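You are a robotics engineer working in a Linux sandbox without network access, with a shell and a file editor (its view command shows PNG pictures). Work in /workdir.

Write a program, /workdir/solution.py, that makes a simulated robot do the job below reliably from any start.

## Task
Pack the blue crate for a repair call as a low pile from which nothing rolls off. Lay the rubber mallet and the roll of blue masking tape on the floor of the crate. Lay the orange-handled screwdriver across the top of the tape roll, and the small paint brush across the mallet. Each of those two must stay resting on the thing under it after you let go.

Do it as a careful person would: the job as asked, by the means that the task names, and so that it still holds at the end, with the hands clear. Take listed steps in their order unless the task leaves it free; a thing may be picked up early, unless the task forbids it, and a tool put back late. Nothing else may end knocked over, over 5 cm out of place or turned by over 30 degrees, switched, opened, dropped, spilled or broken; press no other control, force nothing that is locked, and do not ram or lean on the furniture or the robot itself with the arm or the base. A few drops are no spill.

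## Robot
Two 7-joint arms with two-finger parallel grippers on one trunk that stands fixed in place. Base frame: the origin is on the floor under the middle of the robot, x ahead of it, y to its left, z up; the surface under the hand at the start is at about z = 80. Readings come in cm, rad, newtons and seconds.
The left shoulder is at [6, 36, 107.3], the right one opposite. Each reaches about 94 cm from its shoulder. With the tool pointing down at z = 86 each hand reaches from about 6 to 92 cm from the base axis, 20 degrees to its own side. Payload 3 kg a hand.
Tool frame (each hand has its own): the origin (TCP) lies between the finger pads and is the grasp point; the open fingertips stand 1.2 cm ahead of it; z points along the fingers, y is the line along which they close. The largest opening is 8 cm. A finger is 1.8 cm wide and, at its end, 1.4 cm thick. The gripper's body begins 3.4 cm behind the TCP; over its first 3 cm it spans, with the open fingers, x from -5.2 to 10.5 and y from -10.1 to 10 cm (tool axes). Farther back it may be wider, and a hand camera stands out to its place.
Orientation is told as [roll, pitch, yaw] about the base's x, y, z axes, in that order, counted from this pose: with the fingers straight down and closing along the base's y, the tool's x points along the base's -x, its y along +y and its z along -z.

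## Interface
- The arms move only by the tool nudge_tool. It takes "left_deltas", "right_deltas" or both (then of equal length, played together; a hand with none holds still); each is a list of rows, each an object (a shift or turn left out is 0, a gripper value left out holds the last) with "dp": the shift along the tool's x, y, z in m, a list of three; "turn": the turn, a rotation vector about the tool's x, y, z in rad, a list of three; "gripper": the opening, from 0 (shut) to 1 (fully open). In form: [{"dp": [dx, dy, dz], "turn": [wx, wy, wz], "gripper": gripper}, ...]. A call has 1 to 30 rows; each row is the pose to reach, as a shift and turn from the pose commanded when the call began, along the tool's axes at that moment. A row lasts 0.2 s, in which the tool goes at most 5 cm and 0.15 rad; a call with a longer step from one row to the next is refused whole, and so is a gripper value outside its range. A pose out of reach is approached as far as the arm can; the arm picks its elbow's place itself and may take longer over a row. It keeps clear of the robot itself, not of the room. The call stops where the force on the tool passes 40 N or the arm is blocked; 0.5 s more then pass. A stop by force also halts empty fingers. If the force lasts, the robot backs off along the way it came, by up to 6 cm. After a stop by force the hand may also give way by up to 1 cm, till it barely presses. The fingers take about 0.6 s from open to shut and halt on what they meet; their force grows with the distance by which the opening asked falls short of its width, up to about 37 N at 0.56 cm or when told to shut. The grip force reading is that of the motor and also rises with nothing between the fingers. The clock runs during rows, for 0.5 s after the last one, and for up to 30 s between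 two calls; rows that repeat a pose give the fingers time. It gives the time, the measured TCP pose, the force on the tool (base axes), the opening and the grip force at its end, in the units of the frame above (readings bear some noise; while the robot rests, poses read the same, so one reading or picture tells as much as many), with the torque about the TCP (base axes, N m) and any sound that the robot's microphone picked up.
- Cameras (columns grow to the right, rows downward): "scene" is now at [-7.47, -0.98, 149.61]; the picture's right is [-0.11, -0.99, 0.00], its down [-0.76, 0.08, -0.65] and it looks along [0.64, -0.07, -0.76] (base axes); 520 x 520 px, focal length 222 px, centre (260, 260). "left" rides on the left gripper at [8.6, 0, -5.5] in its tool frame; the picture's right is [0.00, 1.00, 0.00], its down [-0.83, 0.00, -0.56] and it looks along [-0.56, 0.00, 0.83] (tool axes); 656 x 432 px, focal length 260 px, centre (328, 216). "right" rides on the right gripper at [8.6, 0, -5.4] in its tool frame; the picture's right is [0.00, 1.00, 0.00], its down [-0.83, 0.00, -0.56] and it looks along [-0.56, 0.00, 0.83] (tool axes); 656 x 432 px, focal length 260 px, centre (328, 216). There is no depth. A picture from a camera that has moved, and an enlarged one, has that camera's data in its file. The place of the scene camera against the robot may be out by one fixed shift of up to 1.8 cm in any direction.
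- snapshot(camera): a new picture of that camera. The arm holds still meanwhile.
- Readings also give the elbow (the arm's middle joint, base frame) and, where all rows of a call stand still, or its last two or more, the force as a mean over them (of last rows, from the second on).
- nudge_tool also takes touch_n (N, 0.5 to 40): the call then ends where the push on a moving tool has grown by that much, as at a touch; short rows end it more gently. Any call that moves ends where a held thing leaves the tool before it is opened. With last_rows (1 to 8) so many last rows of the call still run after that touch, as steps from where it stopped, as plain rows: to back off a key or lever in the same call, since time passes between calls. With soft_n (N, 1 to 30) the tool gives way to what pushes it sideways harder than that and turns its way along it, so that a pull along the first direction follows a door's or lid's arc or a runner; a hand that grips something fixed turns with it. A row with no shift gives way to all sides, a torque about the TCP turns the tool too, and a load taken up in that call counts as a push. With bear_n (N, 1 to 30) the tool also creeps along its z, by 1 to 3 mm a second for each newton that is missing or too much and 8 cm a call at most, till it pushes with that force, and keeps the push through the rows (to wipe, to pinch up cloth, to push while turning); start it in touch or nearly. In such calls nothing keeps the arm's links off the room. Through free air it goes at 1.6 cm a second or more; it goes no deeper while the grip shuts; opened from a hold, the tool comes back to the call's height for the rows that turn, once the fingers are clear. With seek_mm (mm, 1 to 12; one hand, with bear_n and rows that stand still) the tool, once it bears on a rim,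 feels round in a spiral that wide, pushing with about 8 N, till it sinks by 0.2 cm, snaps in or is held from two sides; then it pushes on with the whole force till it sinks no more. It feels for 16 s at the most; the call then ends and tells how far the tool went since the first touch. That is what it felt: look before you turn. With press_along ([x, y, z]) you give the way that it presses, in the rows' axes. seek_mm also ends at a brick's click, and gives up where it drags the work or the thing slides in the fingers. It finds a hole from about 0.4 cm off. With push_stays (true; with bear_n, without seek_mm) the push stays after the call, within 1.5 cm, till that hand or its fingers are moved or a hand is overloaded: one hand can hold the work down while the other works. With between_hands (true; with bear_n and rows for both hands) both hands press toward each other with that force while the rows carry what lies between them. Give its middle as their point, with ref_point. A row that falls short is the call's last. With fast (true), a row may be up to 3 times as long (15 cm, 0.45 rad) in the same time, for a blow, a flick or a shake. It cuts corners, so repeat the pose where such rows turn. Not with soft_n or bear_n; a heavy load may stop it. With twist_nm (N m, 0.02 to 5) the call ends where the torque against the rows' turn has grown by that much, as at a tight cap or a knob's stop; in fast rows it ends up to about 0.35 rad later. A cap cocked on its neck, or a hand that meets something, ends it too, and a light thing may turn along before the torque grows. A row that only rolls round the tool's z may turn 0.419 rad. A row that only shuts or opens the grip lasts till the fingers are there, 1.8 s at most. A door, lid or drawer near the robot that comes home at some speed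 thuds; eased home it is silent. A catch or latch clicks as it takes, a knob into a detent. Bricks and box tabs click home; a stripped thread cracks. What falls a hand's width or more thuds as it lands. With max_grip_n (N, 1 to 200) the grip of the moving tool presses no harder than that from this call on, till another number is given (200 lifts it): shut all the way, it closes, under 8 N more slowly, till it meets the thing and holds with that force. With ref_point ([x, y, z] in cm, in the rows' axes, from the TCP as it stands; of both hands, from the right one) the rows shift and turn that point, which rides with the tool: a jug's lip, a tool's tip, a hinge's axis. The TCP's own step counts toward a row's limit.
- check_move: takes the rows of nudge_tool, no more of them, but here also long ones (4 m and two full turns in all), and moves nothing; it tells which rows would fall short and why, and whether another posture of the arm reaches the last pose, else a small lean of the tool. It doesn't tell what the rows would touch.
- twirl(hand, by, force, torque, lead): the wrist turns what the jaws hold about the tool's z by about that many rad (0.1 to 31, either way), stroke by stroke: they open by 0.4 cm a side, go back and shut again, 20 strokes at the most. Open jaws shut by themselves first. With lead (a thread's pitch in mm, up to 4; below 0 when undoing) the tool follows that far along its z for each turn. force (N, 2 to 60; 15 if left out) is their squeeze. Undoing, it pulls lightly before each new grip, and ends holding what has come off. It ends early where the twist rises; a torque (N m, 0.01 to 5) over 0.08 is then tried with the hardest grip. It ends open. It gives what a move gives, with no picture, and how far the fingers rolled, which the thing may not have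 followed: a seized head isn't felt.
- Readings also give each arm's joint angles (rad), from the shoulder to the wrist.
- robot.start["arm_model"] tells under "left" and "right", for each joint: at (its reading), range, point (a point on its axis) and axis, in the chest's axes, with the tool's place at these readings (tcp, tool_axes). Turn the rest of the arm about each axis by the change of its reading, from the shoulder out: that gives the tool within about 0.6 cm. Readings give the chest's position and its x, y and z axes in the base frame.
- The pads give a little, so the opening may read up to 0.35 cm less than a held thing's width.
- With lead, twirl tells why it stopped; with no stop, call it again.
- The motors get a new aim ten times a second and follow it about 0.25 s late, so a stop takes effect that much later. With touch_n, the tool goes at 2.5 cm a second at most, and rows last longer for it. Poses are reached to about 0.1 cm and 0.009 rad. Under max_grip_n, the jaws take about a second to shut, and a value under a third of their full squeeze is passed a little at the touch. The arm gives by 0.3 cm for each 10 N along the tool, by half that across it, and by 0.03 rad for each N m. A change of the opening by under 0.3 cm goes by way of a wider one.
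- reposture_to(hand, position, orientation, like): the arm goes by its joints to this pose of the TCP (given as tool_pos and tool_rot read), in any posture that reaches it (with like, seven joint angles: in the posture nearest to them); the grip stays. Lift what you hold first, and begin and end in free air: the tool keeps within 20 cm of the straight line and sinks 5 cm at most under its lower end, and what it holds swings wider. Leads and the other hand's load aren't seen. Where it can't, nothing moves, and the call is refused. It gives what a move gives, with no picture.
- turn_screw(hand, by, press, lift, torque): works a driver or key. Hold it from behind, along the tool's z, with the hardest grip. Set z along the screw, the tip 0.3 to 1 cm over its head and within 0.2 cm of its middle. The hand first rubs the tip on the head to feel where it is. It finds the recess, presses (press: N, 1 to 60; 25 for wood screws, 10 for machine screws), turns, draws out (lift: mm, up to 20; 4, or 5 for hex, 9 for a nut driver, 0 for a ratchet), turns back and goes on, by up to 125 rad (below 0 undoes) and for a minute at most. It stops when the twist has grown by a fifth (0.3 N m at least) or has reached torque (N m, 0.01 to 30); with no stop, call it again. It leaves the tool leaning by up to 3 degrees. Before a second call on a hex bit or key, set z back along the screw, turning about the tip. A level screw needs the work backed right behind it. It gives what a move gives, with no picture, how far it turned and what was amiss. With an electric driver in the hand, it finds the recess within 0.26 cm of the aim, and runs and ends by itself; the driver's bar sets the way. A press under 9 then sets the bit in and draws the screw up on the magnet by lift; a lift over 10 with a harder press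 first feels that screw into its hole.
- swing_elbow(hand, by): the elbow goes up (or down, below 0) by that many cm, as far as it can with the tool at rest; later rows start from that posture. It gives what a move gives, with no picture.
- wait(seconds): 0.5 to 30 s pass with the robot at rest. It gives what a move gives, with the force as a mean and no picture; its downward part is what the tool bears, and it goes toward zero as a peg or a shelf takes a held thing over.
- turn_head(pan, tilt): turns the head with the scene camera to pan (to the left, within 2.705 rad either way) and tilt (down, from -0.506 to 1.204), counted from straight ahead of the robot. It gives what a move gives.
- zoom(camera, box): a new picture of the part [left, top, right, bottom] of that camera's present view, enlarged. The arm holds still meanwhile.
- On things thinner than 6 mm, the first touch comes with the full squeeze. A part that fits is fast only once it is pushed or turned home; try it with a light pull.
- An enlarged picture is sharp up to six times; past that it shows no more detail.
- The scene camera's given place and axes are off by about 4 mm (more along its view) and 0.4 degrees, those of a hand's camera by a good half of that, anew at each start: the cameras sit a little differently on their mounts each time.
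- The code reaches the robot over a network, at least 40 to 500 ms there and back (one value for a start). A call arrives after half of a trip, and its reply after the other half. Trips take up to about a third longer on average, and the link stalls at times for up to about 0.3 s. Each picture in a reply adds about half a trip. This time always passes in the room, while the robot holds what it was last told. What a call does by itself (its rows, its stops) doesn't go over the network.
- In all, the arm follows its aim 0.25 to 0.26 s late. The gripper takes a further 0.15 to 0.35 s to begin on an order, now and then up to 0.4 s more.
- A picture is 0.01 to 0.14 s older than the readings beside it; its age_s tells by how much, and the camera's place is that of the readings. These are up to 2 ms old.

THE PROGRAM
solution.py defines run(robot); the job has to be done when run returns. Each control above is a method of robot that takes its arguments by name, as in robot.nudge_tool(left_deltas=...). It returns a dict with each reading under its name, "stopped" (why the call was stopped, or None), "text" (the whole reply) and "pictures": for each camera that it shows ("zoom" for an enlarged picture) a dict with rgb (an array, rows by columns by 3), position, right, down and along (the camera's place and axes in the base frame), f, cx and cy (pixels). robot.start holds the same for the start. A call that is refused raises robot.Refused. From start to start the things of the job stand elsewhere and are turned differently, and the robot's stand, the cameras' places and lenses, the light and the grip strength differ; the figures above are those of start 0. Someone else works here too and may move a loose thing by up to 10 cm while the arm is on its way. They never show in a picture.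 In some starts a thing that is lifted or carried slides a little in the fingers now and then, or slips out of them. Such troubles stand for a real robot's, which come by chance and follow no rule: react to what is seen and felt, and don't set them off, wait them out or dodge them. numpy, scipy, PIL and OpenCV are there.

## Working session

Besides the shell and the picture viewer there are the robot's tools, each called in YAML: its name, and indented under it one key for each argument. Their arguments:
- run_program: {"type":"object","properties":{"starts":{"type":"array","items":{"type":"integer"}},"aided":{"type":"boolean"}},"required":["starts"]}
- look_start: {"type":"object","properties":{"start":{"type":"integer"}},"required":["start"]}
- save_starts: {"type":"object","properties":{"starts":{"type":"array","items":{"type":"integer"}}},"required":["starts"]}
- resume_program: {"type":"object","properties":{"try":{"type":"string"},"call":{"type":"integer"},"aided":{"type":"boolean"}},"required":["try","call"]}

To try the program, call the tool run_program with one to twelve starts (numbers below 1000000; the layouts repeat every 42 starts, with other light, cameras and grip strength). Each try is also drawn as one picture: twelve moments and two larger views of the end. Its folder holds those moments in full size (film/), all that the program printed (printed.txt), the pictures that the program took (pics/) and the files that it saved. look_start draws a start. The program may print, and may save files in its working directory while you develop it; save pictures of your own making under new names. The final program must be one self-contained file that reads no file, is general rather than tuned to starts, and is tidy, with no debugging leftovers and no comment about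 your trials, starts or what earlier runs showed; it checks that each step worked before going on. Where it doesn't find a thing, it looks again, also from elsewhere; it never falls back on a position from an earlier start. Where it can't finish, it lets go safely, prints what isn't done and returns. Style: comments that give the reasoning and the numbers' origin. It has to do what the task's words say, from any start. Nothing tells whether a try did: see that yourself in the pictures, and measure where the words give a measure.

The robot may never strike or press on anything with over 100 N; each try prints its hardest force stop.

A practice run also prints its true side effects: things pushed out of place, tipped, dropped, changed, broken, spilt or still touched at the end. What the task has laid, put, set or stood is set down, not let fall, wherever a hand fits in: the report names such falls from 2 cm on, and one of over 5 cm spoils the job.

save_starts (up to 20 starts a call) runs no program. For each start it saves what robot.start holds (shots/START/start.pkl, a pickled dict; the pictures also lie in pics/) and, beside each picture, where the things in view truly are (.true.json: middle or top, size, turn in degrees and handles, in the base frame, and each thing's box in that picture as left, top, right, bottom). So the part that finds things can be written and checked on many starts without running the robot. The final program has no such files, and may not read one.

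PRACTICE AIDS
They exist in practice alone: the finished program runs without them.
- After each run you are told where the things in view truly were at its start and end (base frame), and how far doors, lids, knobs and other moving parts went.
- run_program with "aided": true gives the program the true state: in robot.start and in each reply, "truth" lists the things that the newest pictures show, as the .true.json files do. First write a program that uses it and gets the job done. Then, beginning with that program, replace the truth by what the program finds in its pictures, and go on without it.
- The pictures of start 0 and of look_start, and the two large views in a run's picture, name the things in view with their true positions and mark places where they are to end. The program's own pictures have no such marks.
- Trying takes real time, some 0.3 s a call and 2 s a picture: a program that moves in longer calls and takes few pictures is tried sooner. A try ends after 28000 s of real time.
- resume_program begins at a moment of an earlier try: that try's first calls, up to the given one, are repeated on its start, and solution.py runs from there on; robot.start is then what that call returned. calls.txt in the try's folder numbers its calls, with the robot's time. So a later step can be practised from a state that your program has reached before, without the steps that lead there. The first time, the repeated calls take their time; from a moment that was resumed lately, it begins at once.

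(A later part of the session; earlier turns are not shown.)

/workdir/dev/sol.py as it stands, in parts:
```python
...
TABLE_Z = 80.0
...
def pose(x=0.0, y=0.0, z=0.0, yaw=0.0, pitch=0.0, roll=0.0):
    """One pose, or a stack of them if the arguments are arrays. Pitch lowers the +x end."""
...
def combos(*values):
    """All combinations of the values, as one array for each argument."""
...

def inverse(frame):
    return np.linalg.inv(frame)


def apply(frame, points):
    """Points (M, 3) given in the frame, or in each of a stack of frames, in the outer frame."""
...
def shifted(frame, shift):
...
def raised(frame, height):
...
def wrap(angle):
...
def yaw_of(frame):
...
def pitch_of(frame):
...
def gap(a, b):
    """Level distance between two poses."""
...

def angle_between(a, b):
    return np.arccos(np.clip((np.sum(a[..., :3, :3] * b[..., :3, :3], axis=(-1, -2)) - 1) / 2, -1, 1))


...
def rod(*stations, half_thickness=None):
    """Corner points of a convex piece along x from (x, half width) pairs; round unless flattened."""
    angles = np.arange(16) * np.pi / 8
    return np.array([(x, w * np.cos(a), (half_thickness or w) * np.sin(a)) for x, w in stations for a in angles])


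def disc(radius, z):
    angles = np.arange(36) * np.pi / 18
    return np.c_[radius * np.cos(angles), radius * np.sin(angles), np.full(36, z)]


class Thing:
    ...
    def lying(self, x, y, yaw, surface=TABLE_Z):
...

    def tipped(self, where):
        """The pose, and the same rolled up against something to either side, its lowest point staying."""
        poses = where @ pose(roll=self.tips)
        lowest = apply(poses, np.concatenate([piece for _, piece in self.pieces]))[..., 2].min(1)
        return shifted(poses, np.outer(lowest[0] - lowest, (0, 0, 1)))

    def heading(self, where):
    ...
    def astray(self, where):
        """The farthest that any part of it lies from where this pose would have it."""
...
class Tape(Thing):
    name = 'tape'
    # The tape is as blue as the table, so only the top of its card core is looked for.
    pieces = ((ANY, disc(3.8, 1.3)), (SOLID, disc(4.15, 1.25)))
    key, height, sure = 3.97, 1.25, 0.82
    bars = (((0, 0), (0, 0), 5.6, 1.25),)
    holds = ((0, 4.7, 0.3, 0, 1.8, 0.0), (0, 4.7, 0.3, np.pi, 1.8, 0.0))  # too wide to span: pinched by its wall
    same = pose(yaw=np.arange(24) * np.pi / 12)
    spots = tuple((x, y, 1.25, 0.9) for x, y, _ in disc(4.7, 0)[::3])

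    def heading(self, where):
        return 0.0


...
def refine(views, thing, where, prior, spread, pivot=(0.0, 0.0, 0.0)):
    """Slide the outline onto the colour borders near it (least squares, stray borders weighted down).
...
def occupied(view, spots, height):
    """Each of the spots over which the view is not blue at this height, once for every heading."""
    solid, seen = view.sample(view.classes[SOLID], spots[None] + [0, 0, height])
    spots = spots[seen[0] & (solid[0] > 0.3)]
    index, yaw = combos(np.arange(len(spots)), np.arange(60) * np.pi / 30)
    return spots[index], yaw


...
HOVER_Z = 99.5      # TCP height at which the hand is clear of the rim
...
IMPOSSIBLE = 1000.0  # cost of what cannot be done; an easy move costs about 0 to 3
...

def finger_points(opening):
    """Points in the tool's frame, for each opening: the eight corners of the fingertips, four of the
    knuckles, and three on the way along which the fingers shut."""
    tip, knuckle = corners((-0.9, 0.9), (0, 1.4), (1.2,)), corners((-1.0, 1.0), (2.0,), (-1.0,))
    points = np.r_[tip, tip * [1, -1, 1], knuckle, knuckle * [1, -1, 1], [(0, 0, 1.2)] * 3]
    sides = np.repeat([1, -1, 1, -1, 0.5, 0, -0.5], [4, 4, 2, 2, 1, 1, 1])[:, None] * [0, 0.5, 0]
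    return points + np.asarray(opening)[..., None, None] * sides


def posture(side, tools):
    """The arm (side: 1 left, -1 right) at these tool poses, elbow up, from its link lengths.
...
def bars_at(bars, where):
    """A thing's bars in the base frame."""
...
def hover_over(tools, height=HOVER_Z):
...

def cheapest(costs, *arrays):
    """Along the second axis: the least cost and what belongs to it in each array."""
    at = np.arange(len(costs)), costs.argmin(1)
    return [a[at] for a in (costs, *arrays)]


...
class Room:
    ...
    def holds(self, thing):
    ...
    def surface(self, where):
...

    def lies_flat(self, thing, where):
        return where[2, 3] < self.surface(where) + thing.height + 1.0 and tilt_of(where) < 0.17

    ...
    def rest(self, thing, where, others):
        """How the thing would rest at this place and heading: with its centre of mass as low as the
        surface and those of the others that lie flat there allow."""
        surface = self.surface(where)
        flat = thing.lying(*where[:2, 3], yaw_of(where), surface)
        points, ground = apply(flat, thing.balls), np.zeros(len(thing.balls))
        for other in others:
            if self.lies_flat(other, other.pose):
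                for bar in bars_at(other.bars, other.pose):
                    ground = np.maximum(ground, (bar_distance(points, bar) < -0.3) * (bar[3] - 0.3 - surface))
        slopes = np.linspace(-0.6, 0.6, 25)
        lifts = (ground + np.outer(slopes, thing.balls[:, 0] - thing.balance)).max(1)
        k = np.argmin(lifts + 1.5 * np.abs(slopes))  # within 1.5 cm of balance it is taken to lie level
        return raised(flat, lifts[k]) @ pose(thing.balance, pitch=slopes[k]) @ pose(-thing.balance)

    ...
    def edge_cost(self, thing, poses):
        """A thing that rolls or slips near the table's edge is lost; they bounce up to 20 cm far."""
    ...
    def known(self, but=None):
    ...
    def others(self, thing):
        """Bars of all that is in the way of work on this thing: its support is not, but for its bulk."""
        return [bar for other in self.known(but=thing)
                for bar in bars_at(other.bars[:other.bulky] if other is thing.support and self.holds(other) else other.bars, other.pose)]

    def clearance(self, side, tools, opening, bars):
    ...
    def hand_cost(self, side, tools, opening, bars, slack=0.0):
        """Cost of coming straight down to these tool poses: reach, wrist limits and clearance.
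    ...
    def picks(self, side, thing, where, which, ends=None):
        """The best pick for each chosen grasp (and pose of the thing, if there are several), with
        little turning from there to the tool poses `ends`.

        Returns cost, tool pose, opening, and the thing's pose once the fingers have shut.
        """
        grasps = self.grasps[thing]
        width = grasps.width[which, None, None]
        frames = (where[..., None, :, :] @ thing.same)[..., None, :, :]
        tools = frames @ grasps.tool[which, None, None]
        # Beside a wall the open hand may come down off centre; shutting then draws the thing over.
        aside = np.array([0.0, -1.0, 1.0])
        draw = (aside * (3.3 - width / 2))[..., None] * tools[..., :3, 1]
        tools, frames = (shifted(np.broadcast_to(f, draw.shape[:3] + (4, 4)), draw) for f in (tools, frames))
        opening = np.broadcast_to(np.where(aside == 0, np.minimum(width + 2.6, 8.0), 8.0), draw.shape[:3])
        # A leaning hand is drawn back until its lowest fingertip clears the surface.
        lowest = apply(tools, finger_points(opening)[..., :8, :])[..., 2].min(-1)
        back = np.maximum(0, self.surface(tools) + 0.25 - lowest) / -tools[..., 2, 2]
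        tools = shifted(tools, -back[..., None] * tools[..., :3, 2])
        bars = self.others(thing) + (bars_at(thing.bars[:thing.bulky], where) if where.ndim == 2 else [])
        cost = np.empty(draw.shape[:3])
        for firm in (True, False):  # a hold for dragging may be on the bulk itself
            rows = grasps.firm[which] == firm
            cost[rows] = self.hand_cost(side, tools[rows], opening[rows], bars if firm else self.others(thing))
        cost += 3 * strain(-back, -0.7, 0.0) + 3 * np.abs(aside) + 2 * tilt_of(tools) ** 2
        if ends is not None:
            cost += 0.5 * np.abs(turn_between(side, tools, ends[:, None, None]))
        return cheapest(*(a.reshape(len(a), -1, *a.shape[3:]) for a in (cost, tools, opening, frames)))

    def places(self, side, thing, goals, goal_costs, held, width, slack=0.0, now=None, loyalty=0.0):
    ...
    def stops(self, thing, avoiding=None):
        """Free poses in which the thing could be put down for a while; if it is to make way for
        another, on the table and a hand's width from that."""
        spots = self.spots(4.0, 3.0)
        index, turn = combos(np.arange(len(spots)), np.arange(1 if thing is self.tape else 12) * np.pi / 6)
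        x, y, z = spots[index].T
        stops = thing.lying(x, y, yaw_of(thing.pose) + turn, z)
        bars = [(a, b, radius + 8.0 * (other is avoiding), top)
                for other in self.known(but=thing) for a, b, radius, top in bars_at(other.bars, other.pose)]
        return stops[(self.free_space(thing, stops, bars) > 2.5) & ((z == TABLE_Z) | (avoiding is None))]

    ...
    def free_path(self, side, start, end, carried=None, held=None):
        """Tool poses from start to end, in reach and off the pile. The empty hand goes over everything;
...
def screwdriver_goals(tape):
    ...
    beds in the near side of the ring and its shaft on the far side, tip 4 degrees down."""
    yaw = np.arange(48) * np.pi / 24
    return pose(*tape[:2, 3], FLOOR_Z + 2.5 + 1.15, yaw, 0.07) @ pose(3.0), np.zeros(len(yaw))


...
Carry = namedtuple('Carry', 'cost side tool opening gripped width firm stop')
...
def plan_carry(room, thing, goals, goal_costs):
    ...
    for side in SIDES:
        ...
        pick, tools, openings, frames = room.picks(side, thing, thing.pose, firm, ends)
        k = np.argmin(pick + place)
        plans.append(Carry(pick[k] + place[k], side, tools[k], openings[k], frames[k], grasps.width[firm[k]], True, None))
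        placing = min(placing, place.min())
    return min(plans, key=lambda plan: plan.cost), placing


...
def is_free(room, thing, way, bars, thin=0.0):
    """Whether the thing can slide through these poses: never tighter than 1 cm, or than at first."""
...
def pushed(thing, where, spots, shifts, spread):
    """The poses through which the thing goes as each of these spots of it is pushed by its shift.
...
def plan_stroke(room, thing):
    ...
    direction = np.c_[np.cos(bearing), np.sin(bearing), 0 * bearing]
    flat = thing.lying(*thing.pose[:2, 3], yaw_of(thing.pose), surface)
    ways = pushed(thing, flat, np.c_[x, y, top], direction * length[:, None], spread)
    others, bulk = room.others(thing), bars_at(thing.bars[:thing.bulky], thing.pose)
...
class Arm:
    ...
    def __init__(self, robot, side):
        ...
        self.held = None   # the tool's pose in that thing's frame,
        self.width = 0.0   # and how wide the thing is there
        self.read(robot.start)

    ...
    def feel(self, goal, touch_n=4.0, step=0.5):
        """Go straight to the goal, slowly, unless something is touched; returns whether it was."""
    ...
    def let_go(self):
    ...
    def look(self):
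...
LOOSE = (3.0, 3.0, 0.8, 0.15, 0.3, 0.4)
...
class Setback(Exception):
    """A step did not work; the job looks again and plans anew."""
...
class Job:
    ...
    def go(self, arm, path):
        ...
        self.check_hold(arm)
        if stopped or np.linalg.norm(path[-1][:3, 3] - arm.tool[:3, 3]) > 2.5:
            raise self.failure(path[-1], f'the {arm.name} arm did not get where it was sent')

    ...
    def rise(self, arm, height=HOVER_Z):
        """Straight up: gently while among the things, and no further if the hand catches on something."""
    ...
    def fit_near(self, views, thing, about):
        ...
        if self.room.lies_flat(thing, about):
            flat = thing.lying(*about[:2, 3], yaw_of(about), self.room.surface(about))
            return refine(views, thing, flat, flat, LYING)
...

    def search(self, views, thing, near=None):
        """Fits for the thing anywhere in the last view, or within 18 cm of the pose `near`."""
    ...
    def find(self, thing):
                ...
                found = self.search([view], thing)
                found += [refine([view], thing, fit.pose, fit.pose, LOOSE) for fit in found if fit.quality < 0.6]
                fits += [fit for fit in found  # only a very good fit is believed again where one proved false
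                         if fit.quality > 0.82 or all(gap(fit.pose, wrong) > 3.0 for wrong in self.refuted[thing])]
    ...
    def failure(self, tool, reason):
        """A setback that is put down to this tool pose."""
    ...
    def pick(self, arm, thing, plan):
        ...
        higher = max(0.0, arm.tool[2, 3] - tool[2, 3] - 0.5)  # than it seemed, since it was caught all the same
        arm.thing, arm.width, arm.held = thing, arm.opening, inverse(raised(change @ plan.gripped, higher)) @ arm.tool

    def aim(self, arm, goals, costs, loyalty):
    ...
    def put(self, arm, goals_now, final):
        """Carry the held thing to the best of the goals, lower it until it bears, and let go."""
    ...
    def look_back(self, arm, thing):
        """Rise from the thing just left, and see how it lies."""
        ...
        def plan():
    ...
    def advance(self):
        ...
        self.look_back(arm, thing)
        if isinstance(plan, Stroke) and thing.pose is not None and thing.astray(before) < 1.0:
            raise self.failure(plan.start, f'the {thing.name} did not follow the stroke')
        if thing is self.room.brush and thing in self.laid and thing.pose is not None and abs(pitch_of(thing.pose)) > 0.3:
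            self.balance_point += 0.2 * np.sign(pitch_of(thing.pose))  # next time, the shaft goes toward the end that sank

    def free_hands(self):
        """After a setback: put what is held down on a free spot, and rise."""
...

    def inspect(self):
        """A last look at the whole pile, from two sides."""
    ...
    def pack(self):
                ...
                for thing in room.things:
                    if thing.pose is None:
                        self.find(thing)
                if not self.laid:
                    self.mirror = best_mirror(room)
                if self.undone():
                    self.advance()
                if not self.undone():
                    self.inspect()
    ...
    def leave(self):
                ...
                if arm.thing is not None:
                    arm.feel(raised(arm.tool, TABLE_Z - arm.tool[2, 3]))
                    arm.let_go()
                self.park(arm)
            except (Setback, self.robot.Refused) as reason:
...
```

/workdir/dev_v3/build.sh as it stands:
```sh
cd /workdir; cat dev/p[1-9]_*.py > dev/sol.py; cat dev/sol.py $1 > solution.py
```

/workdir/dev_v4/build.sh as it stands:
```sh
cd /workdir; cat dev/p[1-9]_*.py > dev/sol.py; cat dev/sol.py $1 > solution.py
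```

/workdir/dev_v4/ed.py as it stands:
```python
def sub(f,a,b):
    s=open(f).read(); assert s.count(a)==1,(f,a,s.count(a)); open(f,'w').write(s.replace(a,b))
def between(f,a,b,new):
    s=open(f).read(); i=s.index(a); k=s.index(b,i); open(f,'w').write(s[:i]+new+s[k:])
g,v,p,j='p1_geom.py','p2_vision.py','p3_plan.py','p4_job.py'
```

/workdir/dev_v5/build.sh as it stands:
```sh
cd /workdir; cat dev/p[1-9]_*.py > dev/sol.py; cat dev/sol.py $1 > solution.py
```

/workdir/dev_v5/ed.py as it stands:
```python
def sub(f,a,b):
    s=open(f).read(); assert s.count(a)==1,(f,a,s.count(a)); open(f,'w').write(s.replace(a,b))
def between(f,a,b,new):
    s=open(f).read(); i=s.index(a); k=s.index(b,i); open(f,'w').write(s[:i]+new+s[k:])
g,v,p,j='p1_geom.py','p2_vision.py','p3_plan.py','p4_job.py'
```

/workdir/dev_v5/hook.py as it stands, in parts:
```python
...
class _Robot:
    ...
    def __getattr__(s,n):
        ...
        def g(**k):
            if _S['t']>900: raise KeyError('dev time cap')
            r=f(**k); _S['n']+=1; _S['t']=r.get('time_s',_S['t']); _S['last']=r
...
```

```bash
cd /workdir; grep -h " held " runs/0{12,13,14,15,16,17,20,21,24}_*/log.txt | python3 -c "
import sys,re,collections
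R=collections.defaultdict(list)
for l in sys.stdin:
    m=re.search(r'held (\w+) .*ERR s(\S+) l(\S+) y(\S+) tz(\S+) tilt(\S+)',l)
    if m: R[m.group(1)].append([abs(float(m.group(i))) for i in (2,3,4)])
import numpy as np
for k,v in R.items():
    v=np.array(v); print(k,len(v),np.percentile(v,[50,90,97,100],axis=0).round(2).T.tolist())
"; python3 - <<'EOF'
import glob,re
# how far did things turn/slide in the fingers between grip and last look (by the program's estimate)
for f in sorted(glob.glob('/workdir/runs/0[12]*/log.txt')):
    g=None
    for l in open(f):
        m=re.search(r'gripped \S+ \((\S+),(\S+),(\S+) y(\S+) p(\S+) r(\S+)\)',l)
        if m: g=[float(x) for x in m.groups()]; shown=False
        m=re.search(r'held (\w+) \((\S+),(\S+),(\S+) y(\S+) p(\S+) r(\S+)\) open(\S+) ERR s(\S+) l(\S+) y(\S+)',l)
        if m and g and not shown:
            h=[float(x) for x in m.groups()[1:]]
            if abs(h[4]-g[4])>10 or abs(h[0]-g[0])>1.2 or abs(h[7])>1.5 or abs(h[8])>1.5: print(f.split('/')[-2],l[:14],m.group(1),g,h); shown=True
EOF
```

```text
mallet 144 [[0.3, 1.18, 1.79, 2.47], [0.12, 0.29, 0.35, 0.41], [0.35, 0.9, 1.67, 3.4]]
tape 164 [[0.12, 0.28, 0.36, 0.61], [0.2, 0.45, 0.64, 1.84], [0.0, 0.0, 0.0, 0.0]]
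screwdriver 134 [[0.28, 4.35, 4.55, 5.57], [0.16, 3.72, 3.89, 4.17], [1.1, 30.34, 32.4, 34.9]]
brush 71 [[0.2, 0.36, 0.51, 0.63], [0.07, 0.18, 0.22, 0.24], [0.3, 0.8, 0.9, 1.0]]
012_start11 [53 128s]  hel mallet [-7.56, 0.13, 1.19, -1.5, 10.8, -6.9] [-5.98, 0.37, 0.87, -1.2, 13.1, -6.9, 2.36, 1.79, 0.22, 1.0]
013_start14 [82 199s]  hel mallet [-7.47, -0.09, 1.09, -0.1, 10.5, -0.0] [-9.07, 0.03, 1.23, -0.3, 10.2, 0.0, 2.29, -1.4, 0.05, -0.5]
013_start5 [23 57s]  held mallet [-7.29, -0.2, 1.87, 2.0, 16.9, 6.9] [-5.74, 0.03, 1.4, 1.1, 16.3, 6.7, 2.29, 2.07, 0.11, 0.7]
013_start5 [175 349s]  he mallet [-7.42, 0.13, -0.85, -0.5, -3.6, 6.8] [-6.0, 0.11, -0.27, -0.3, -0.5, 6.9, 2.29, 1.76, 0.03, 0.1]
013_start5 [213 414s]  he screwdriver [-4.99, 0.02, -1.48, 179.7, 9.2, 0.1] [-5.19, -0.02, 0.32, -180.0, -10.4, 0.1, 2.92, 0.04, 0.29, 1.8]
013_start5 [251 479s]  he screwdriver [-4.97, -0.03, -1.46, 180.0, 9.2, 0.0] [-5.2, -0.03, 0.32, -179.9, -10.2, 0.0, 2.91, 0.02, 0.4, 2.5]
013_start5 [281 536s]  he brush [2.46, 0.04, -0.85, -179.7, 0.0, -0.2] [2.01, -0.04, -1.2, 179.6, -13.0, -0.4, 3.47, 0.41, 0.08, 0.1]
014_start10 [53 130s]  hel tape [-0.05, -4.7, -0.41, -0.2, 21.0, 0.2] [1.37, -5.01, -1.77, -1.2, 14.8, -1.4, 1.75, -0.05, -1.84, 0.0]
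014_start17 [108 249s]  he screwdriver [3.78, -0.07, -2.66, -179.9, -25.5, 0.0] [3.78, -0.07, -2.66, -179.9, -25.5, 0.0, 0.0, -1.6, 1.53, -4.3]
014_start6 [139 342s]  he screwdriver [6.41, -0.02, -3.45, -0.4, 22.7, 0.1] [4.91, 0.05, -4.29, -0.5, 33.1, 0.1, 3.14, -1.54, 0.07, -0.7]
016_start0 [55 136s]  hel mallet [-7.54, 0.17, 1.15, -1.2, 10.3, -7.2] [-7.52, 0.19, -1.4, 0.1, -8.5, -7.1, 2.26, 0.38, 0.36, -1.6]
017_start12 [242 470s]  he tape [-0.06, -4.62, -0.34, 0.1, 7.1, -0.1] [0.8, -4.58, -0.43, 0.1, -20.3, -0.0, 1.59, 0.05, 0.56, 0.0]
020_start14 [26 74s]  held mallet [-6.08, 0.02, -0.74, -0.0, -3.8, 0.0] [-6.11, -0.01, 0.5, 0.0, 6.6, -0.1, 2.3, 0.17, -0.04, 0.4]
020_start14 [235 494s]  he brush [-2.49, 0.11, -0.95, -0.2, -0.1, 0.3] [-2.53, -0.04, -1.46, 0.4, -11.2, 0.0, 3.49, -0.33, 0.01, -0.1]
024_start11 [311 619s]  he screwdriver [-4.22, -0.0, -6.1, -179.9, 50.2, 0.2] [-3.98, -1.09, -6.56, -167.1, 53.3, 6.2, 3.08, 4.35, 3.89, 31.8]
```

```bash
cd /workdir/dev; cat > /tmp/e.py <<'EOF'
from ed import *
between(j,"    def free_hands(self):","    def inspect(self):",'''    def put_aside(self, arm):
        """Put the held thing down on a free spot."""
        thing, room = arm.thing, self.room
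        thing.pose = arm.tool @ inverse(arm.held)
        stops = room.stops(thing)
        costs = 0.05 * gap(stops, arm.tool) + 3.0 * (room.surface(stops) > TABLE_Z) + room.edge_cost(thing, stops)
        self.put(arm, lambda: (stops, costs), final=False)
        self.look_back(arm, thing)

    def shed(self, arm):
        """Set the held thing down right here. If it has swung and hangs, it turns flat between the pads
        once its low end is down; the slant of the way starts that off."""
        height = arm.tool[2, 3] - TABLE_Z - 2.0
        arm.feel(shifted(arm.tool, height * np.cross(arm.tool[:3, 1], (0, 0, 0.15)) - (0, 0, height)), 12.0)
        arm.thing.pose = None
        arm.let_go()

    def free_hands(self):
        """After a setback: put down what is held, and rise."""
        for arm in self.arms.values():
            if arm.thing is not None:
                arm.tries += 1
                if arm.tries <= 2:
                    self.put_aside(arm)
                else:
                    self.shed(arm)
            if arm.tool[2, 3] < HOVER_Z - 1.0:
                self.rise(arm)

''')
sub(j,"""        self.width = 0.0   # and how wide the thing is there
""","""        self.width = 0.0   # how wide the thing is there,
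        self.tries = 0     # and how often it has tried to put it aside
""")
sub(j,"""        arm.thing, arm.width, arm.held = thing, arm.opening, inverse(raised(change @ plan.gripped, higher)) @ arm.tool
""","""        arm.thing, arm.width, arm.tries = thing, arm.opening, 0
        arm.held = inverse(raised(change @ plan.gripped, higher)) @ arm.tool
""")
sub(j,"""                    arm.feel(raised(arm.tool, TABLE_Z - arm.tool[2, 3]))
                    arm.let_go()
""","""                    self.shed(arm)
""")
sub(j,"""                found += [refine([view], thing, fit.pose, fit.pose, LOOSE) for fit in found if fit.quality < 0.6]
""","""                aslant = [refine([view], thing, fit.pose, fit.pose, LOOSE) for fit in found if fit.quality < 0.6]
                found += [fit for fit in aslant if thing.lowest(fit.pose) > room.surface(fit.pose) - 0.6]
""")
sub(g,"""        poses = where @ pose(roll=self.tips)
        lowest = apply(poses, np.concatenate([piece for _, piece in self.pieces]))[..., 2].min(1)
        return shifted(poses, np.outer(lowest[0] - lowest, (0, 0, 1)))
""","""        poses = where @ pose(roll=self.tips)
        return shifted(poses, np.outer(self.lowest(where) - self.lowest(poses), (0, 0, 1)))
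""")
sub(g,"""    def tipped(self, where):""","""    def lowest(self, where):
        return apply(where, np.concatenate([piece for _, piece in self.pieces]))[..., 2].min(-1)

    def tipped(self, where):""")
EOF
PYTHONPATH=.:$PYTHONPATH python /tmp/e.py; bash build.sh dev/hook.py; awk 'length>120' sol.py | wc -l; grep -n "24 66s\|\[31[0-3] \|\[32[0-6] " ../runs/024_start11/log.txt | cut -c1-120 | head -3; cat rp.py
```

```text
21
115:[311 619s]  held screwdriver (-3.98,-1.09,-6.56 y-167.1 p53.3 r6.2) open3.08 ERR s4.35 l3.89 y31.8 tz92.5 tilt102
116:[313 622s]    stop  [68.16, -39.9, 98.36] [-0.1, -1.3, -0.8]
117:[313 622s] SETBACK the screwdriver or the hand touched something on the way down
# replay helpers: pictures of a run with their logged state
import pickle,glob,numpy as np,cv2,sys
sys.path.insert(0,'/workdir/dev')
from util import load
from sol import *
import viz
def shots(run):
    d=f'/workdir/runs/{run}' if not run.startswith('/') else run
    S=pickle.load(open(d+'/pics.pkl','rb'))
    fs=[f for f in sorted(glob.glob(d+'/pics/*.png')) if not f.split('/')[-1].startswith('000_')]
    assert len(fs)==len(S),(len(fs),len(S))
    for s,f in zip(S,fs): s['file']=f
    return {s['n']:s for s in S}
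def view(s):
    p=load(s['file']); return View(p,s['tool'],s['opening']),p['rgb']
def over(s,items,scale=2,box=None,crate=None):
    v,rgb=view(s); im=cv2.resize(rgb,None,fx=scale,fy=scale,interpolation=cv2.INTER_CUBIC)
    for t,p in items:
        if p is not None: viz.draw(im,v,t,p,scale)
    if box: im=im[box[1]*scale:box[3]*scale,box[0]*scale:box[2]*scale]
    return im
def save(ims,name='/workdir/dev/o.png',cols=2):
    h=max(i.shape[0] for i in ims); w=max(i.shape[1] for i in ims)
    rows=(len(ims)+cols-1)//cols; o=np.zeros((rows*h,cols*w,3),np.uint8)
    for k,i in enumerate(ims): o[k//cols*h:k//cols*h+i.shape[0],k%cols*w:k%cols*w+i.shape[1]]=i
    cv2.imwrite(name,o[...,::-1])
def tp(thing,t,z=None,pitch=None):
    P=thing.lying(*t['centre'][:2],np.radians(t['yaw']),FLOOR_Z if z is None else z)
    return P
```

```bash
cd /workdir/dev; cat > exp.py <<'EOF'

def experiment(robot):
    job=Job(robot); arm=job.arms[-1]; arm.thing=job.room.screwdriver; arm.width=arm.opening
    job.shed(arm); print('after shed',arm.tool[:3,3].round(1),arm.opening)
    job.rise(arm); arm.look()
EOF
bash build.sh "dev/hook.py dev/exp.py"
```

```text
(no output)
```

resume_program:
  try: "024_start11"
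  call: 314
  aided: true

```text
start 11: the program ran to its end; ended at 630 s after 4 calls; force stops 0; side effects: none; picture: runs/025_start11/film.png
truly, at the start (base frame, cm): rubber mallet middle [82.6, 26.3, 82.9], turned -180.0 degrees; blue crate top [71.0, -5.6, 80.6], turned -110.0 degrees; masking tape middle [68.2, 39.4, 81.2], turned -88.0 degrees; cross screwdriver middle [85.4, -43.5, 81.5], turned 42.0 degrees; paint brush middle [61.7, -46.4, 80.6], turned 170.0 degrees; blue crate middle [71.0, -5.6, 87.5], turned -110.0 degrees
truly, at the end (base frame, cm): rubber mallet middle [67.2, -4.5, 83.5], turned -90.0 degrees; blue crate top [70.7, -5.6, 80.6], turned -110.0 degrees; masking tape middle [76.0, 1.0, 81.8], turned 38.0 degrees; cross screwdriver middle [83.7, -40.7, 81.3], turned 111.0 degrees; paint brush middle [61.7, -46.4, 80.6], turned 170.0 degrees; blue crate middle [70.7, -5.6, 87.5], turned -110.0 degrees; wound stator middle [104.3, -28.0, 86.1], turned 90.0 degrees; wound stator middle [104.4, -23.6, 89.8], turned 88.0 degrees; wound stator middle [104.4, -32.4, 82.4], turned -180.0 degrees; wound stator middle [104.5, -19.2, 93.5], turned 179.0 degrees; wound stator middle [104.4, -23.6, 82.4], turned 89.0 degrees; wound stator middle [104.3, -14.8, 97.2], turned 89.0 degrees; wound stator middle [104.4, -19.2, 86.1], turned -179.0 degrees
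after shed [ 68.5 -40.2  98.2] 4.7
```

```bash
cd /workdir/dev; cat > /tmp/e.py <<'EOF'
from ed import *
between(j,"    def shed(self, arm):","    def free_hands(self):",'''    def shed(self, arm):
        """The last resort, as for a thing that has swung and hangs: lower it right here until it bears."""
        arm.feel(raised(arm.tool, TABLE_Z - arm.tool[2, 3]))
        arm.thing.pose = None
        arm.let_go()

''')
EOF
PYTHONPATH=.:$PYTHONPATH python /tmp/e.py; for f in p[1-4]*.py; do awk -v f=$f 'length>120{print f":"NR": "$0}' $f; done; python -m pyflakes sol.py 2>&1 | head
```

```text
p1_geom.py:190:     holds = ((7.5, 0, 0.3, 0, 2.4, 0.0), (6.2, 0, 0.3, 0, 2.4, 0.7), (7.5, 0, 0.3, np.pi, 2.4, 1.5), (6.2, 0, 0.3, np.pi, 2.4, 2.0),
p3_plan.py:11: HAND = np.array([(x, y, z, 0) for x, z in ((-2.1, -3.5), (2.1, -3.5), (-2.6, -9), (2.6, -9)) for y in np.linspace(-9.8, 9.8, 7)]
p3_plan.py:13:                 + [(x, y, z, 0) for x, z in ((-5.2, -4.9), (-5.2, -8.8), (8.7, -5.3), (10.6, -6.4), (9.5, -8.5)) for y in (-1.6, 1.6)]
p3_plan.py:47:     balls = np.stack([wrist - back * forearm + out * inner for back, out in ((0, 0), (0, 8), (9, 8), (18, 4), (28, 0))], -2)
p3_plan.py:187:                 for bar in bars_at(other.bars[:other.bulky] if other is thing.support and self.holds(other) else other.bars, other.pose)]
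p3_plan.py:206:         span, bend, twist = (np.array(pair) for pair in zip(posture(side, tools)[:3], posture(side, hover_over(tools))[:3]))
p3_plan.py:274:         return cheapest(*(a.reshape(len(a), -1, *a.shape[3:]) for a in (cost, tools, np.broadcast_to(frames, tools.shape))))
p3_plan.py:411:         plans.append(Carry(pick[k] + place[k], side, tools[k], openings[k], frames[k], grasps.width[firm[k]], True, None))
p3_plan.py:443:             ends = stops @ inverse(thing.lying(*thing.pose[:2, 3], yaw_of(thing.pose), room.surface(thing.pose))) @ frames[k]
p3_plan.py:447:                 if cost[j] < IMPOSSIBLE and is_free(room, thing, way, others) and room.hand_cost(side, way @ held, grasps.width[k], others).max() < IMPOSSIBLE:
p3_plan.py:489:     yaw, toward, lean, ease = combos(np.arange(16) * np.pi / 8, np.arange(16) * np.pi / 8, np.linspace(0, 0.84, 8), (1.0, 0.7))
p3_plan.py:505:     index, turn, length, on_top = combos(np.arange(len(thing.spots)), np.arange(16) * np.pi / 8, (3.8, 7.0), (False, True))
p4_job.py:40:             count = max(np.linalg.norm(goal[:3, 3] - last[:3, 3]) / step, angle_between(goal, last) / min(0.12, 0.04 * step + 0.02))
p4_job.py:45:             if np.linalg.norm(poses[first][:3, 3] - self.tool[:3, 3]) > 4.9 or angle_between(poses[first], self.tool) > 0.148:
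p4_job.py:47:             rows = [{'dp': (move[:3, 3] / 100).tolist(), 'turn': Rotation.from_matrix(move[:3, :3]).as_rotvec().tolist()}
p4_job.py:121:         path = self.room.free_path(arm.side, arm.tool, hover_over(raised(tool, 5.0), arm.tool[2, 3]), arm.thing, arm.held)
p4_job.py:290:         stayed, slid = (refine([view], thing, p, p, spread, apply(inverse(p), [arm.tool[:3, 3]])[0]) for p in (last, guess))
p4_job.py:318:             if gap(thing.pose, planned) > 2.0 or abs(yaw_of(change)) > 0.15 or abs(thing.pose[2, 3] - planned[2, 3]) > 0.8:
p4_job.py:320:             if self.room.hand_cost(arm.side, (change @ tool)[None], opening, self.room.others(thing), slack=1.0)[0] >= IMPOSSIBLE:
p4_job.py:525:         if thing is self.room.brush and thing in self.laid and thing.pose is not None and abs(pitch_of(thing.pose)) > 0.3:
p4_job.py:526:             self.balance_point += 0.2 * np.sign(pitch_of(thing.pose))  # next time, the shaft goes toward the end that sank
python3.13: No module named pyflakes
```

```bash
cd /workdir/dev; cat > /tmp/e.py <<'EOF'
from ed import *
sub(g,"""    holds = ((7.5, 0, 0.3, 0, 2.4, 0.0), (6.2, 0, 0.3, 0, 2.4, 0.7), (7.5, 0, 0.3, np.pi, 2.4, 1.5), (6.2, 0, 0.3, np.pi, 2.4, 2.0),
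""","""    holds = ((7.5, 0, 0.3, 0, 2.4, 0.0), (7.5, 0, 0.3, np.pi, 2.4, 1.5),
             (6.2, 0, 0.3, 0, 2.4, 0.7), (6.2, 0, 0.3, np.pi, 2.4, 2.0),
""")
between(p,"HAND = np.array(","def finger_points","""HAND = np.array([
    *((x, y, z, 0) for x, z in ((-2.1, -3.5), (2.1, -3.5), (-2.6, -9), (2.6, -9)) for y in np.linspace(-9.8, 9.8, 7)),
    *((x, y, -6, 0) for x in (-2.6, 2.6) for y in (-10.1, 10.1)),
    *((x, y, z, 0) for x, z in ((-5.2, -4.9), (-5.2, -8.8)) for y in (-1.6, 1.6)),
    *((x, y, z, 0) for x, z in ((8.7, -5.3), (10.6, -6.4), (9.5, -8.5)) for y in (-1.6, 1.6)), (6, 0, -8, 1.5),
    (0, 0, -14, 4.7), (0, 0, -20.7, 5.2), (0, -7.5, -13, 2), (0, 7.5, -13, 2)])


""")
sub(p,"""    balls = np.stack([wrist - back * forearm + out * inner for back, out in ((0, 0), (0, 8), (9, 8), (18, 4), (28, 0))], -2)
    return span[..., 0], bend, middle + wrap(twist - middle), balls, np.array([5.5, 5.3, 4.0, 5.5, 6.5])
""","""    balls = [wrist - back * forearm + out * inner for back, out in ((0, 0), (0, 8), (9, 8), (18, 4), (28, 0))]
    return span[..., 0], bend, middle + wrap(twist - middle), np.stack(balls, -2), np.array([5.5, 5.3, 4.0, 5.5, 6.5])
""")
sub(p,"""        return [bar for other in self.known(but=thing)
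                for bar in bars_at(other.bars[:other.bulky] if other is thing.support and self.holds(other) else other.bars, other.pose)]
""","""        bars = []
        for other in self.known(but=thing):
            supports = other is thing.support and self.holds(other)
            bars += bars_at(other.bars[:other.bulky] if supports else other.bars, other.pose)
        return bars
""")
sub(p,"""        span, bend, twist = (np.array(pair) for pair in zip(posture(side, tools)[:3], posture(side, hover_over(tools))[:3]))
""","""        span, bend, twist = posture(side, np.array([tools, hover_over(tools)]))[:3]
""")
sub(p,"""def cheapest(costs, *arrays):
    \"\"\"Along the second axis: the least cost and what belongs to it in each array.\"\"\"
    at = np.arange(len(costs)), costs.argmin(1)
""","""def cheapest(costs, *arrays):
    \"\"\"For each index on the first of three axes: the least cost and what belongs to it in each array.\"\"\"
    at = np.arange(len(costs)), *np.unravel_index(costs.reshape(len(costs), -1).argmin(1), costs.shape[1:])
""")
sub(p,"        return cheapest(*(a.reshape(len(a), -1, *a.shape[3:]) for a in (cost, tools, opening, frames)))\n","        return cheapest(cost, tools, opening, frames)\n")
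sub(p,"        return cheapest(*(a.reshape(len(a), -1, *a.shape[3:]) for a in (cost, tools, np.broadcast_to(frames, tools.shape))))\n","        return cheapest(cost, tools, np.broadcast_to(frames, tools.shape))\n")
sub(p,"""        k = np.argmin(pick + place)
        plans.append(Carry(pick[k] + place[k], side, tools[k], openings[k], frames[k], grasps.width[firm[k]], True, None))
""","""        cost = pick + place
        k = np.argmin(cost)
        plans.append(Carry(cost[k], side, tools[k], openings[k], frames[k], grasps.width[firm[k]], True, None))
""")
sub(p,"""            ends = stops @ inverse(thing.lying(*thing.pose[:2, 3], yaw_of(thing.pose), room.surface(thing.pose))) @ frames[k]
""","""            ends = stops @ inverse(room.flat(thing, thing.pose)) @ frames[k]
""")
sub(p,"""                if cost[j] < IMPOSSIBLE and is_free(room, thing, way, others) and room.hand_cost(side, way @ held, grasps.width[k], others).max() < IMPOSSIBLE:
""","""                if (cost[j] < IMPOSSIBLE and is_free(room, thing, way, others)
                        and room.hand_cost(side, way @ held, grasps.width[k], others).max() < IMPOSSIBLE):
""")
sub(p,"""    def lies_flat(self, thing, where):""","""    def flat(self, thing, where):
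        return thing.lying(*where[:2, 3], yaw_of(where), self.surface(where))

    def lies_flat(self, thing, where):""")
sub(p,"""        surface = self.surface(where)
        flat = thing.lying(*where[:2, 3], yaw_of(where), surface)
        points, ground""","""        surface, flat = self.surface(where), self.flat(thing, where)
        points, ground""")
sub(p,"""    flat = thing.lying(*thing.pose[:2, 3], yaw_of(thing.pose), surface)
    ways = pushed(thing, flat, np""","""    ways = pushed(thing, room.flat(thing, thing.pose), np""")
sub(j,"flat = thing.lying(*about[:2, 3], yaw_of(about), self.room.surface(about))","flat = self.room.flat(thing, about)")
sub(p,"combos(np.arange(16) * np.pi / 8, np.arange(16) * np.pi / 8, np.linspace","combos(around(16), around(16), np.linspace")
sub(p,"combos(np.arange(len(thing.spots)), np.arange(16) * np.pi / 8,","combos(np.arange(len(thing.spots)), around(16),")
sub(p,"np.arange(1 if thing is self.tape else 12) * np.pi / 6)","around(1 if thing is self.tape else 12))")
sub(p,"yaw = np.arange(48) * np.pi / 24","yaw = around(48)")
sub(v,"np.arange(60) * np.pi / 30)","around(60))")
sub(g,"angles = np.arange(16) * np.pi / 8","angles = around(16)")
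sub(g,"angles = np.arange(36) * np.pi / 18","angles = around(36)")
sub(g,"pose(yaw=np.arange(24) * np.pi / 12)","pose(yaw=around(24))")
sub(g,"def inverse(frame):",'''def around(count):
    """So many angles, spread evenly over a full turn."""
    return np.arange(count) * 2 * np.pi / count


def inverse(frame):''')
sub(g,"def angle_between(a, b):",'''def distance(a, b):
    return np.linalg.norm(a[..., :3, 3] - b[..., :3, 3], axis=-1)


def angle_between(a, b):''')
sub(j,"""            count = max(np.linalg.norm(goal[:3, 3] - last[:3, 3]) / step, angle_between(goal, last) / min(0.12, 0.04 * step + 0.02))
""","""            count = max(distance(goal, last) / step, angle_between(goal, last) / min(0.12, 0.04 * step + 0.02))
""")
sub(j,"""            if np.linalg.norm(poses[first][:3, 3] - self.tool[:3, 3]) > 4.9 or angle_between(poses[first], self.tool) > 0.148:
                return 'fell short'
            rows = [{'dp': (move[:3, 3] / 100).tolist(), 'turn': Rotation.from_matrix(move[:3, :3]).as_rotvec().tolist()}
                    for move in inverse(self.tool) @ np.array(poses[first:first + 30])]
""","""            if distance(poses[first], self.tool) > 4.9 or angle_between(poses[first], self.tool) > 0.148:
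                return 'fell short'  # a row may not be longer than 5 cm and 0.15 rad
            moves = inverse(self.tool) @ np.array(poses[first:first + 30])
            shifts, turns = moves[:, :3, 3] / 100, Rotation.from_matrix(moves[:, :3, :3]).as_rotvec()
            rows = [{'dp': shift, 'turn': turn} for shift, turn in zip(shifts.tolist(), turns.tolist())]
""")
sub(j,"np.linalg.norm(path[-1][:3, 3] - arm.tool[:3, 3]) > 2.5","distance(path[-1], arm.tool) > 2.5")
sub(j,"""        path = self.room.free_path(arm.side, arm.tool, hover_over(raised(tool, 5.0), arm.tool[2, 3]), arm.thing, arm.held)
""","""        end = hover_over(raised(tool, 5.0), arm.tool[2, 3])
        path = self.room.free_path(arm.side, arm.tool, end, arm.thing, arm.held)
""")
sub(j,"""        stayed, slid = (refine([view], thing, p, p, spread, apply(inverse(p), [arm.tool[:3, 3]])[0]) for p in (last, guess))
""","""        stayed, slid = (refine([view], thing, p, p, spread, (inverse(p) @ arm.tool)[:3, 3]) for p in (last, guess))
""")
sub(j,"""            if gap(thing.pose, planned) > 2.0 or abs(yaw_of(change)) > 0.15 or abs(thing.pose[2, 3] - planned[2, 3]) > 0.8:
                raise Setback(f'the {thing.name} lies elsewhere now')
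            if self.room.hand_cost(arm.side, (change @ tool)[None], opening, self.room.others(thing), slack=1.0)[0] >= IMPOSSIBLE:
""","""            if gap(thing.pose, planned) > 2.0 or abs(yaw_of(change)) > 0.15 or abs((thing.pose - planned)[2, 3]) > 0.8:
                raise Setback(f'the {thing.name} lies elsewhere now')
            cost = self.room.hand_cost(arm.side, (change @ tool)[None], opening, self.room.others(thing), slack=1.0)
            if cost[0] >= IMPOSSIBLE:
""")
sub(j,"""        if isinstance(plan, Stroke) and thing.pose is not None and thing.astray(before) < 1.0:
            raise self.failure(plan.start, f'the {thing.name} did not follow the stroke')
        if thing is self.room.brush and thing in self.laid and thing.pose is not None and abs(pitch_of(thing.pose)) > 0.3:
            self.balance_point += 0.2 * np.sign(pitch_of(thing.pose))  # next time, the shaft goes toward the end that sank
""","""        if thing.pose is None:
            raise Setback(f'the {thing.name} is not where it was left')
        if isinstance(plan, Stroke) and thing.astray(before) < 1.0:
            raise self.failure(plan.start, f'the {thing.name} did not follow the stroke')
        if thing is self.room.brush and thing in self.laid and abs(pitch_of(thing.pose)) > 0.3:
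            self.balance_point += 0.2 * np.sign(pitch_of(thing.pose))  # the shaft must go toward the end that sank
""")
EOF
PYTHONPATH=.:$PYTHONPATH python /tmp/e.py; bash build.sh dev/hook.py;  awk 'length>120' sol.py | wc -l; OMP_NUM_THREADS=1 PYTHONPATH=.:$PYTHONPATH python t3.py 0 1 6 8 9 11 17 2>&1 | cut -c1-260
```

```text
0
0 (-1, -1) | mal L(11,14d*) | tap L(0,0d) | scr R(6,21d) | bru strokeR(10,28d,z81.9,8,-6) R(2,0d) 7.5
1 (1, 1) | mal liftL(6,7d->58,12,63) R(2,7d) | tap L(1,7d) | scr R(2,14d) | bru R(1,7d) 5.4
6 (-1, -1) | mal L(4,25d) | tap L(0,0d) | bru liftR(2,7d->75,-44,126) | scr strokeR(25,48d,z84.7,-3,1) strokeR(17,48d,z81.9,-8,2) R(3,14d) | bru R(2,7d) 16.9
8 (1, 1) | mal R(4,7d) | tap L(0,0d) | scr dragR(7,0d->66,-44,-21) R(1,5d) | bru R(1,0d) 7.4
9 (-1, -1) | mal liftL(6,7d->70,12,-67) R(2,7d) | tap R(1,0d) | scr strokeR(12,21d,z81.8,-2,-5) liftR(12,21d->66,8,166) R(2,5d) | bru R(1,0d) 10.1
11 (-1, -1) | mal L(2,7d) | tap L(1,0d) | scr R(1,8d) | bru R(1,0d) 4.6
17 (-1, -1) | mal liftL(10,15d->67,20,-122) R(3,7d) | tap L(1,7d) | scr dragR(11,14d->79,-40,-146) R(2,8d) | bru R(0,0d) 6.4
```

```bash
cd /workdir/dev; sed -i "s/_S\['t'\]>900/_S['t']>1500/" hook.py; bash build.sh dev/hook.py
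```

```text
(no output)
```

run_program:
  starts: [20,21,22,23,24,25]

```text
start 20: the program ran to its end; ended at 606 s after 312 calls; force stops 0; side effects: none; picture: runs/026_start20/film.png
truly, at the start (base frame, cm): rubber mallet middle [75.4, 20.0, 82.9], turned -180.0 degrees; blue crate top [68.6, -10.4, 80.6], turned 90.0 degrees; masking tape middle [86.1, 33.8, 81.2], turned 93.0 degrees; cross screwdriver middle [91.2, -40.6, 81.5], turned -92.0 degrees; paint brush middle [64.2, -41.7, 80.6], turned -48.0 degrees; blue crate middle [68.6, -10.4, 87.5], turned 90.0 degrees; wound stator middle [104.4, 11.0, 100.9], turned 88.0 degrees; wound stator middle [104.5, 6.6, 104.6], turned 91.0 degrees; wound stator middle [104.3, 15.4, 97.2], turned -180.0 degrees; wound stator middle [104.5, 2.2, 108.3], turned 179.0 degrees; wound stator middle [104.3, 6.6, 97.2], turned 91.0 degrees; wound stator middle [104.4, 2.2, 100.9], turned 89.0 degrees; wound stator middle [104.4, 19.8, 93.5], turned 180.0 degrees
truly, at the end (base frame, cm): rubber mallet middle [73.3, -10.9, 83.5], turned -110.0 degrees; blue crate top [68.6, -10.4, 80.6], turned 90.0 degrees; masking tape middle [66.0, -3.0, 81.8], turned 166.0 degrees; cross screwdriver middle [64.4, -5.6, 84.1], turned -130.0 degrees; paint brush middle [72.5, -14.0, 84.3], turned 160.0 degrees
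Trying again: there is less room for the hand at the screwdriver than it seemed.
Trying again: the brush slipped out of the fingers.
Trying again: the brush slipped out of the fingers.
Trying again: the brush slipped out of the fingers.
Trying again: the brush slipped out of the fingers.
Trying again: the brush slipped out of the fingers.
Trying again: the brush slipped out of the fingers.
Trying again: the right hand caught on something as it rose.
Packed: mallet and tape on the floor of the crate, screwdriver on the tape, brush on the mallet.

start 21: the program ran to its end; ended at 407 s after 188 calls; force stops 0; side effects: none; picture: runs/026_start21/film.png
truly, at the start (base frame, cm): rubber mallet middle [85.4, 21.7, 82.9], turned -9.0 degrees; blue crate top [64.5, -12.4, 80.6], turned 81.0 degrees; masking tape middle [67.8, 37.7, 81.2], turned 71.0 degrees; cross screwdriver middle [94.0, -31.7, 81.5], turned -111.0 degrees; paint brush middle [60.3, -43.6, 80.6], turned -70.0 degrees; blue crate middle [64.5, -12.4, 87.5], turned 81.0 degrees
truly, at the end (base frame, cm): rubber mallet middle [61.1, -12.2, 83.5], turned -83.0 degrees; blue crate top [64.5, -12.4, 80.6], turned 81.0 degrees; masking tape middle [68.2, -4.6, 81.8], turned 64.0 degrees; cross screwdriver middle [66.4, -1.9, 84.1], turned 127.0 degrees; paint brush middle [60.7, -15.3, 84.1], turned 8.0 degrees
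Trying again: there is less room for the hand at the screwdriver than it seemed.
Trying again: the screwdriver slipped out of the fingers.
Packed: mallet and tape on the floor of the crate, screwdriver on the tape, brush on the mallet.

start 22: the program ran to its end; ended at 275 s after 137 calls; force stops 0; side effects: none; picture: runs/026_start22/film.png
truly, at the start (base frame, cm): rubber mallet middle [64.2, 18.1, 82.9], turned 3.0 degrees; blue crate top [65.6, -13.2, 80.6], turned -13.0 degrees; masking tape middle [62.7, 33.2, 81.2], turned -176.0 degrees; cross screwdriver middle [76.3, -49.3, 81.5], turned -152.0 degrees; paint brush middle [51.0, -45.5, 80.6], turned -120.0 degrees; blue crate middle [65.6, -13.2, 87.5], turned -13.0 degrees
truly, at the end (base frame, cm): rubber mallet middle [66.3, -9.0, 83.5], turned -33.0 degrees; blue crate top [65.6, -13.2, 80.6], turned -13.0 degrees; masking tape middle [57.1, -13.4, 81.8], turned -168.0 degrees; cross screwdriver middle [59.2, -15.3, 84.1], turned -47.0 degrees; paint brush middle [69.1, -10.5, 84.3], turned -120.0 degrees
Trying again: the brush slipped out of the fingers.
Packed: mallet and tape on the floor of the crate, screwdriver on the tape, brush on the mallet.

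start 23: the program ran to its end; ended at 351 s after 135 calls; force stops 0; side effects: none; picture: runs/026_start23/film.png
truly, at the start (base frame, cm): rubber mallet middle [69.6, 35.0, 82.9], turned -180.0 degrees; blue crate top [64.0, -4.0, 80.6], turned 88.0 degrees; masking tape middle [80.3, 47.0, 81.2], turned -90.0 degrees; cross screwdriver middle [96.0, -20.2, 81.5], turned -60.0 degrees; paint brush middle [60.2, -34.7, 80.6], turned 33.0 degrees; blue crate middle [64.0, -4.0, 87.5], turned 88.0 degrees
truly, at the end (base frame, cm): rubber mallet middle [68.4, -3.8, 83.5], turned -114.0 degrees; blue crate top [64.0, -4.0, 80.6], turned 88.0 degrees; masking tape middle [62.1, 4.4, 81.8], turned -90.0 degrees; cross screwdriver middle [96.0, -20.2, 81.5], turned -60.0 degrees; paint brush middle [60.2, -34.7, 80.6], turned 33.0 degrees
Trying again: the screwdriver lies where neither hand can get at it.
Trying again: the screwdriver lies where neither hand can get at it.
Trying again: the screwdriver lies where neither hand can get at it.
Trying again: the screwdriver lies where neither hand can get at it.
Trying again: the screwdriver lies where neither hand can get at it.
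Trying again: the screwdriver lies where neither hand can get at it.
Trying again: the screwdriver lies where neither hand can get at it.
Trying again: the screwdriver lies where neither hand can get at it.
Trying again: the screwdriver lies where neither hand can get at it.
Not finished: the screwdriver cannot be got hold of. Not in place: screwdriver, brush.

start 24: the program ran to its end; ended at 307 s after 153 calls; force stops 0; side effects: none; picture: runs/026_start24/film.png
truly, at the start (base frame, cm): rubber mallet middle [67.2, 40.0, 82.9], turned -180.0 degrees; blue crate top [65.0, 8.3, 80.6], turned -49.0 degrees; masking tape middle [71.4, 52.8, 81.2], turned 90.0 degrees; cross screwdriver middle [95.5, -28.5, 81.5], turned 175.0 degrees; paint brush middle [62.1, -27.1, 80.6], turned 65.0 degrees; blue crate middle [65.0, 8.3, 87.5], turned -49.0 degrees; wound stator middle [104.5, -4.2, 93.5], turned 179.0 degrees; wound stator middle [104.3, 0.2, 97.2], turned 89.0 degrees; wound stator middle [104.4, -8.6, 89.8], turned 88.0 degrees; wound stator middle [104.3, 4.6, 100.9], turned 88.0 degrees; wound stator middle [104.3, -13.0, 86.1], turned 90.0 degrees; wound stator middle [104.4, 0.2, 89.8], turned 90.0 degrees
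truly, at the end (base frame, cm): rubber mallet middle [67.8, 11.4, 83.5], turned 151.0 degrees; blue crate top [65.0, 8.3, 80.6], turned -49.0 degrees; masking tape middle [67.9, 0.5, 81.8], turned 93.0 degrees; cross screwdriver middle [65.0, 1.6, 84.1], turned 157.0 degrees; paint brush middle [65.1, 12.7, 84.3], turned 61.0 degrees
Packed: mallet and tape on the floor of the crate, screwdriver on the tape, brush on the mallet.

start 25: the program ran to its end; ended at 352 s after 167 calls; force stops 0; side effects: none; picture: runs/026_start25/film.png
truly, at the start (base frame, cm): rubber mallet middle [67.2, 20.0, 82.9], turned -180.0 degrees; blue crate top [68.1, -15.0, 80.6], turned 92.0 degrees; masking tape middle [64.1, 34.5, 81.2], turned -1.0 degrees; cross screwdriver middle [87.9, -41.8, 81.5], turned -178.0 degrees; paint brush middle [58.5, -46.6, 80.6], turned 41.0 degrees; blue crate middle [68.1, -15.0, 87.5], turned 92.0 degrees; wound stator middle [104.3, 15.4, 97.2], turned -180.0 degrees; wound stator middle [104.4, 19.8, 93.5], turned 180.0 degrees; wound stator middle [104.4, 24.2, 89.8], turned 90.0 degrees; wound stator middle [104.4, 11.0, 100.9], turned 88.0 degrees; wound stator middle [104.3, 15.4, 89.8], turned 90.0 degrees; wound stator middle [104.5, 11.0, 93.5], turned 88.0 degrees; wound stator middle [104.4, 28.6, 86.1], turned 91.0 degrees; wound stator middle [104.5, 6.6, 104.6], turned 91.0 degrees; wound stator middle [104.4, 19.8, 86.1], turned 90.0 degrees
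truly, at the end (base frame, cm): rubber mallet middle [64.5, -16.2, 83.5], turned -68.0 degrees; blue crate top [68.1, -15.0, 80.6], turned 92.0 degrees; masking tape middle [70.4, -7.2, 81.8], turned -6.0 degrees; cross screwdriver middle [67.8, -5.2, 84.1], turned 143.0 degrees; paint brush middle [66.3, -18.3, 84.1], turned -162.0 degrees
Trying again: the screwdriver lies elsewhere now.
Trying again: the tape is not where it was laid.
Packed: mallet and tape on the floor of the crate, screwdriver on the tape, brush on the mallet.
```

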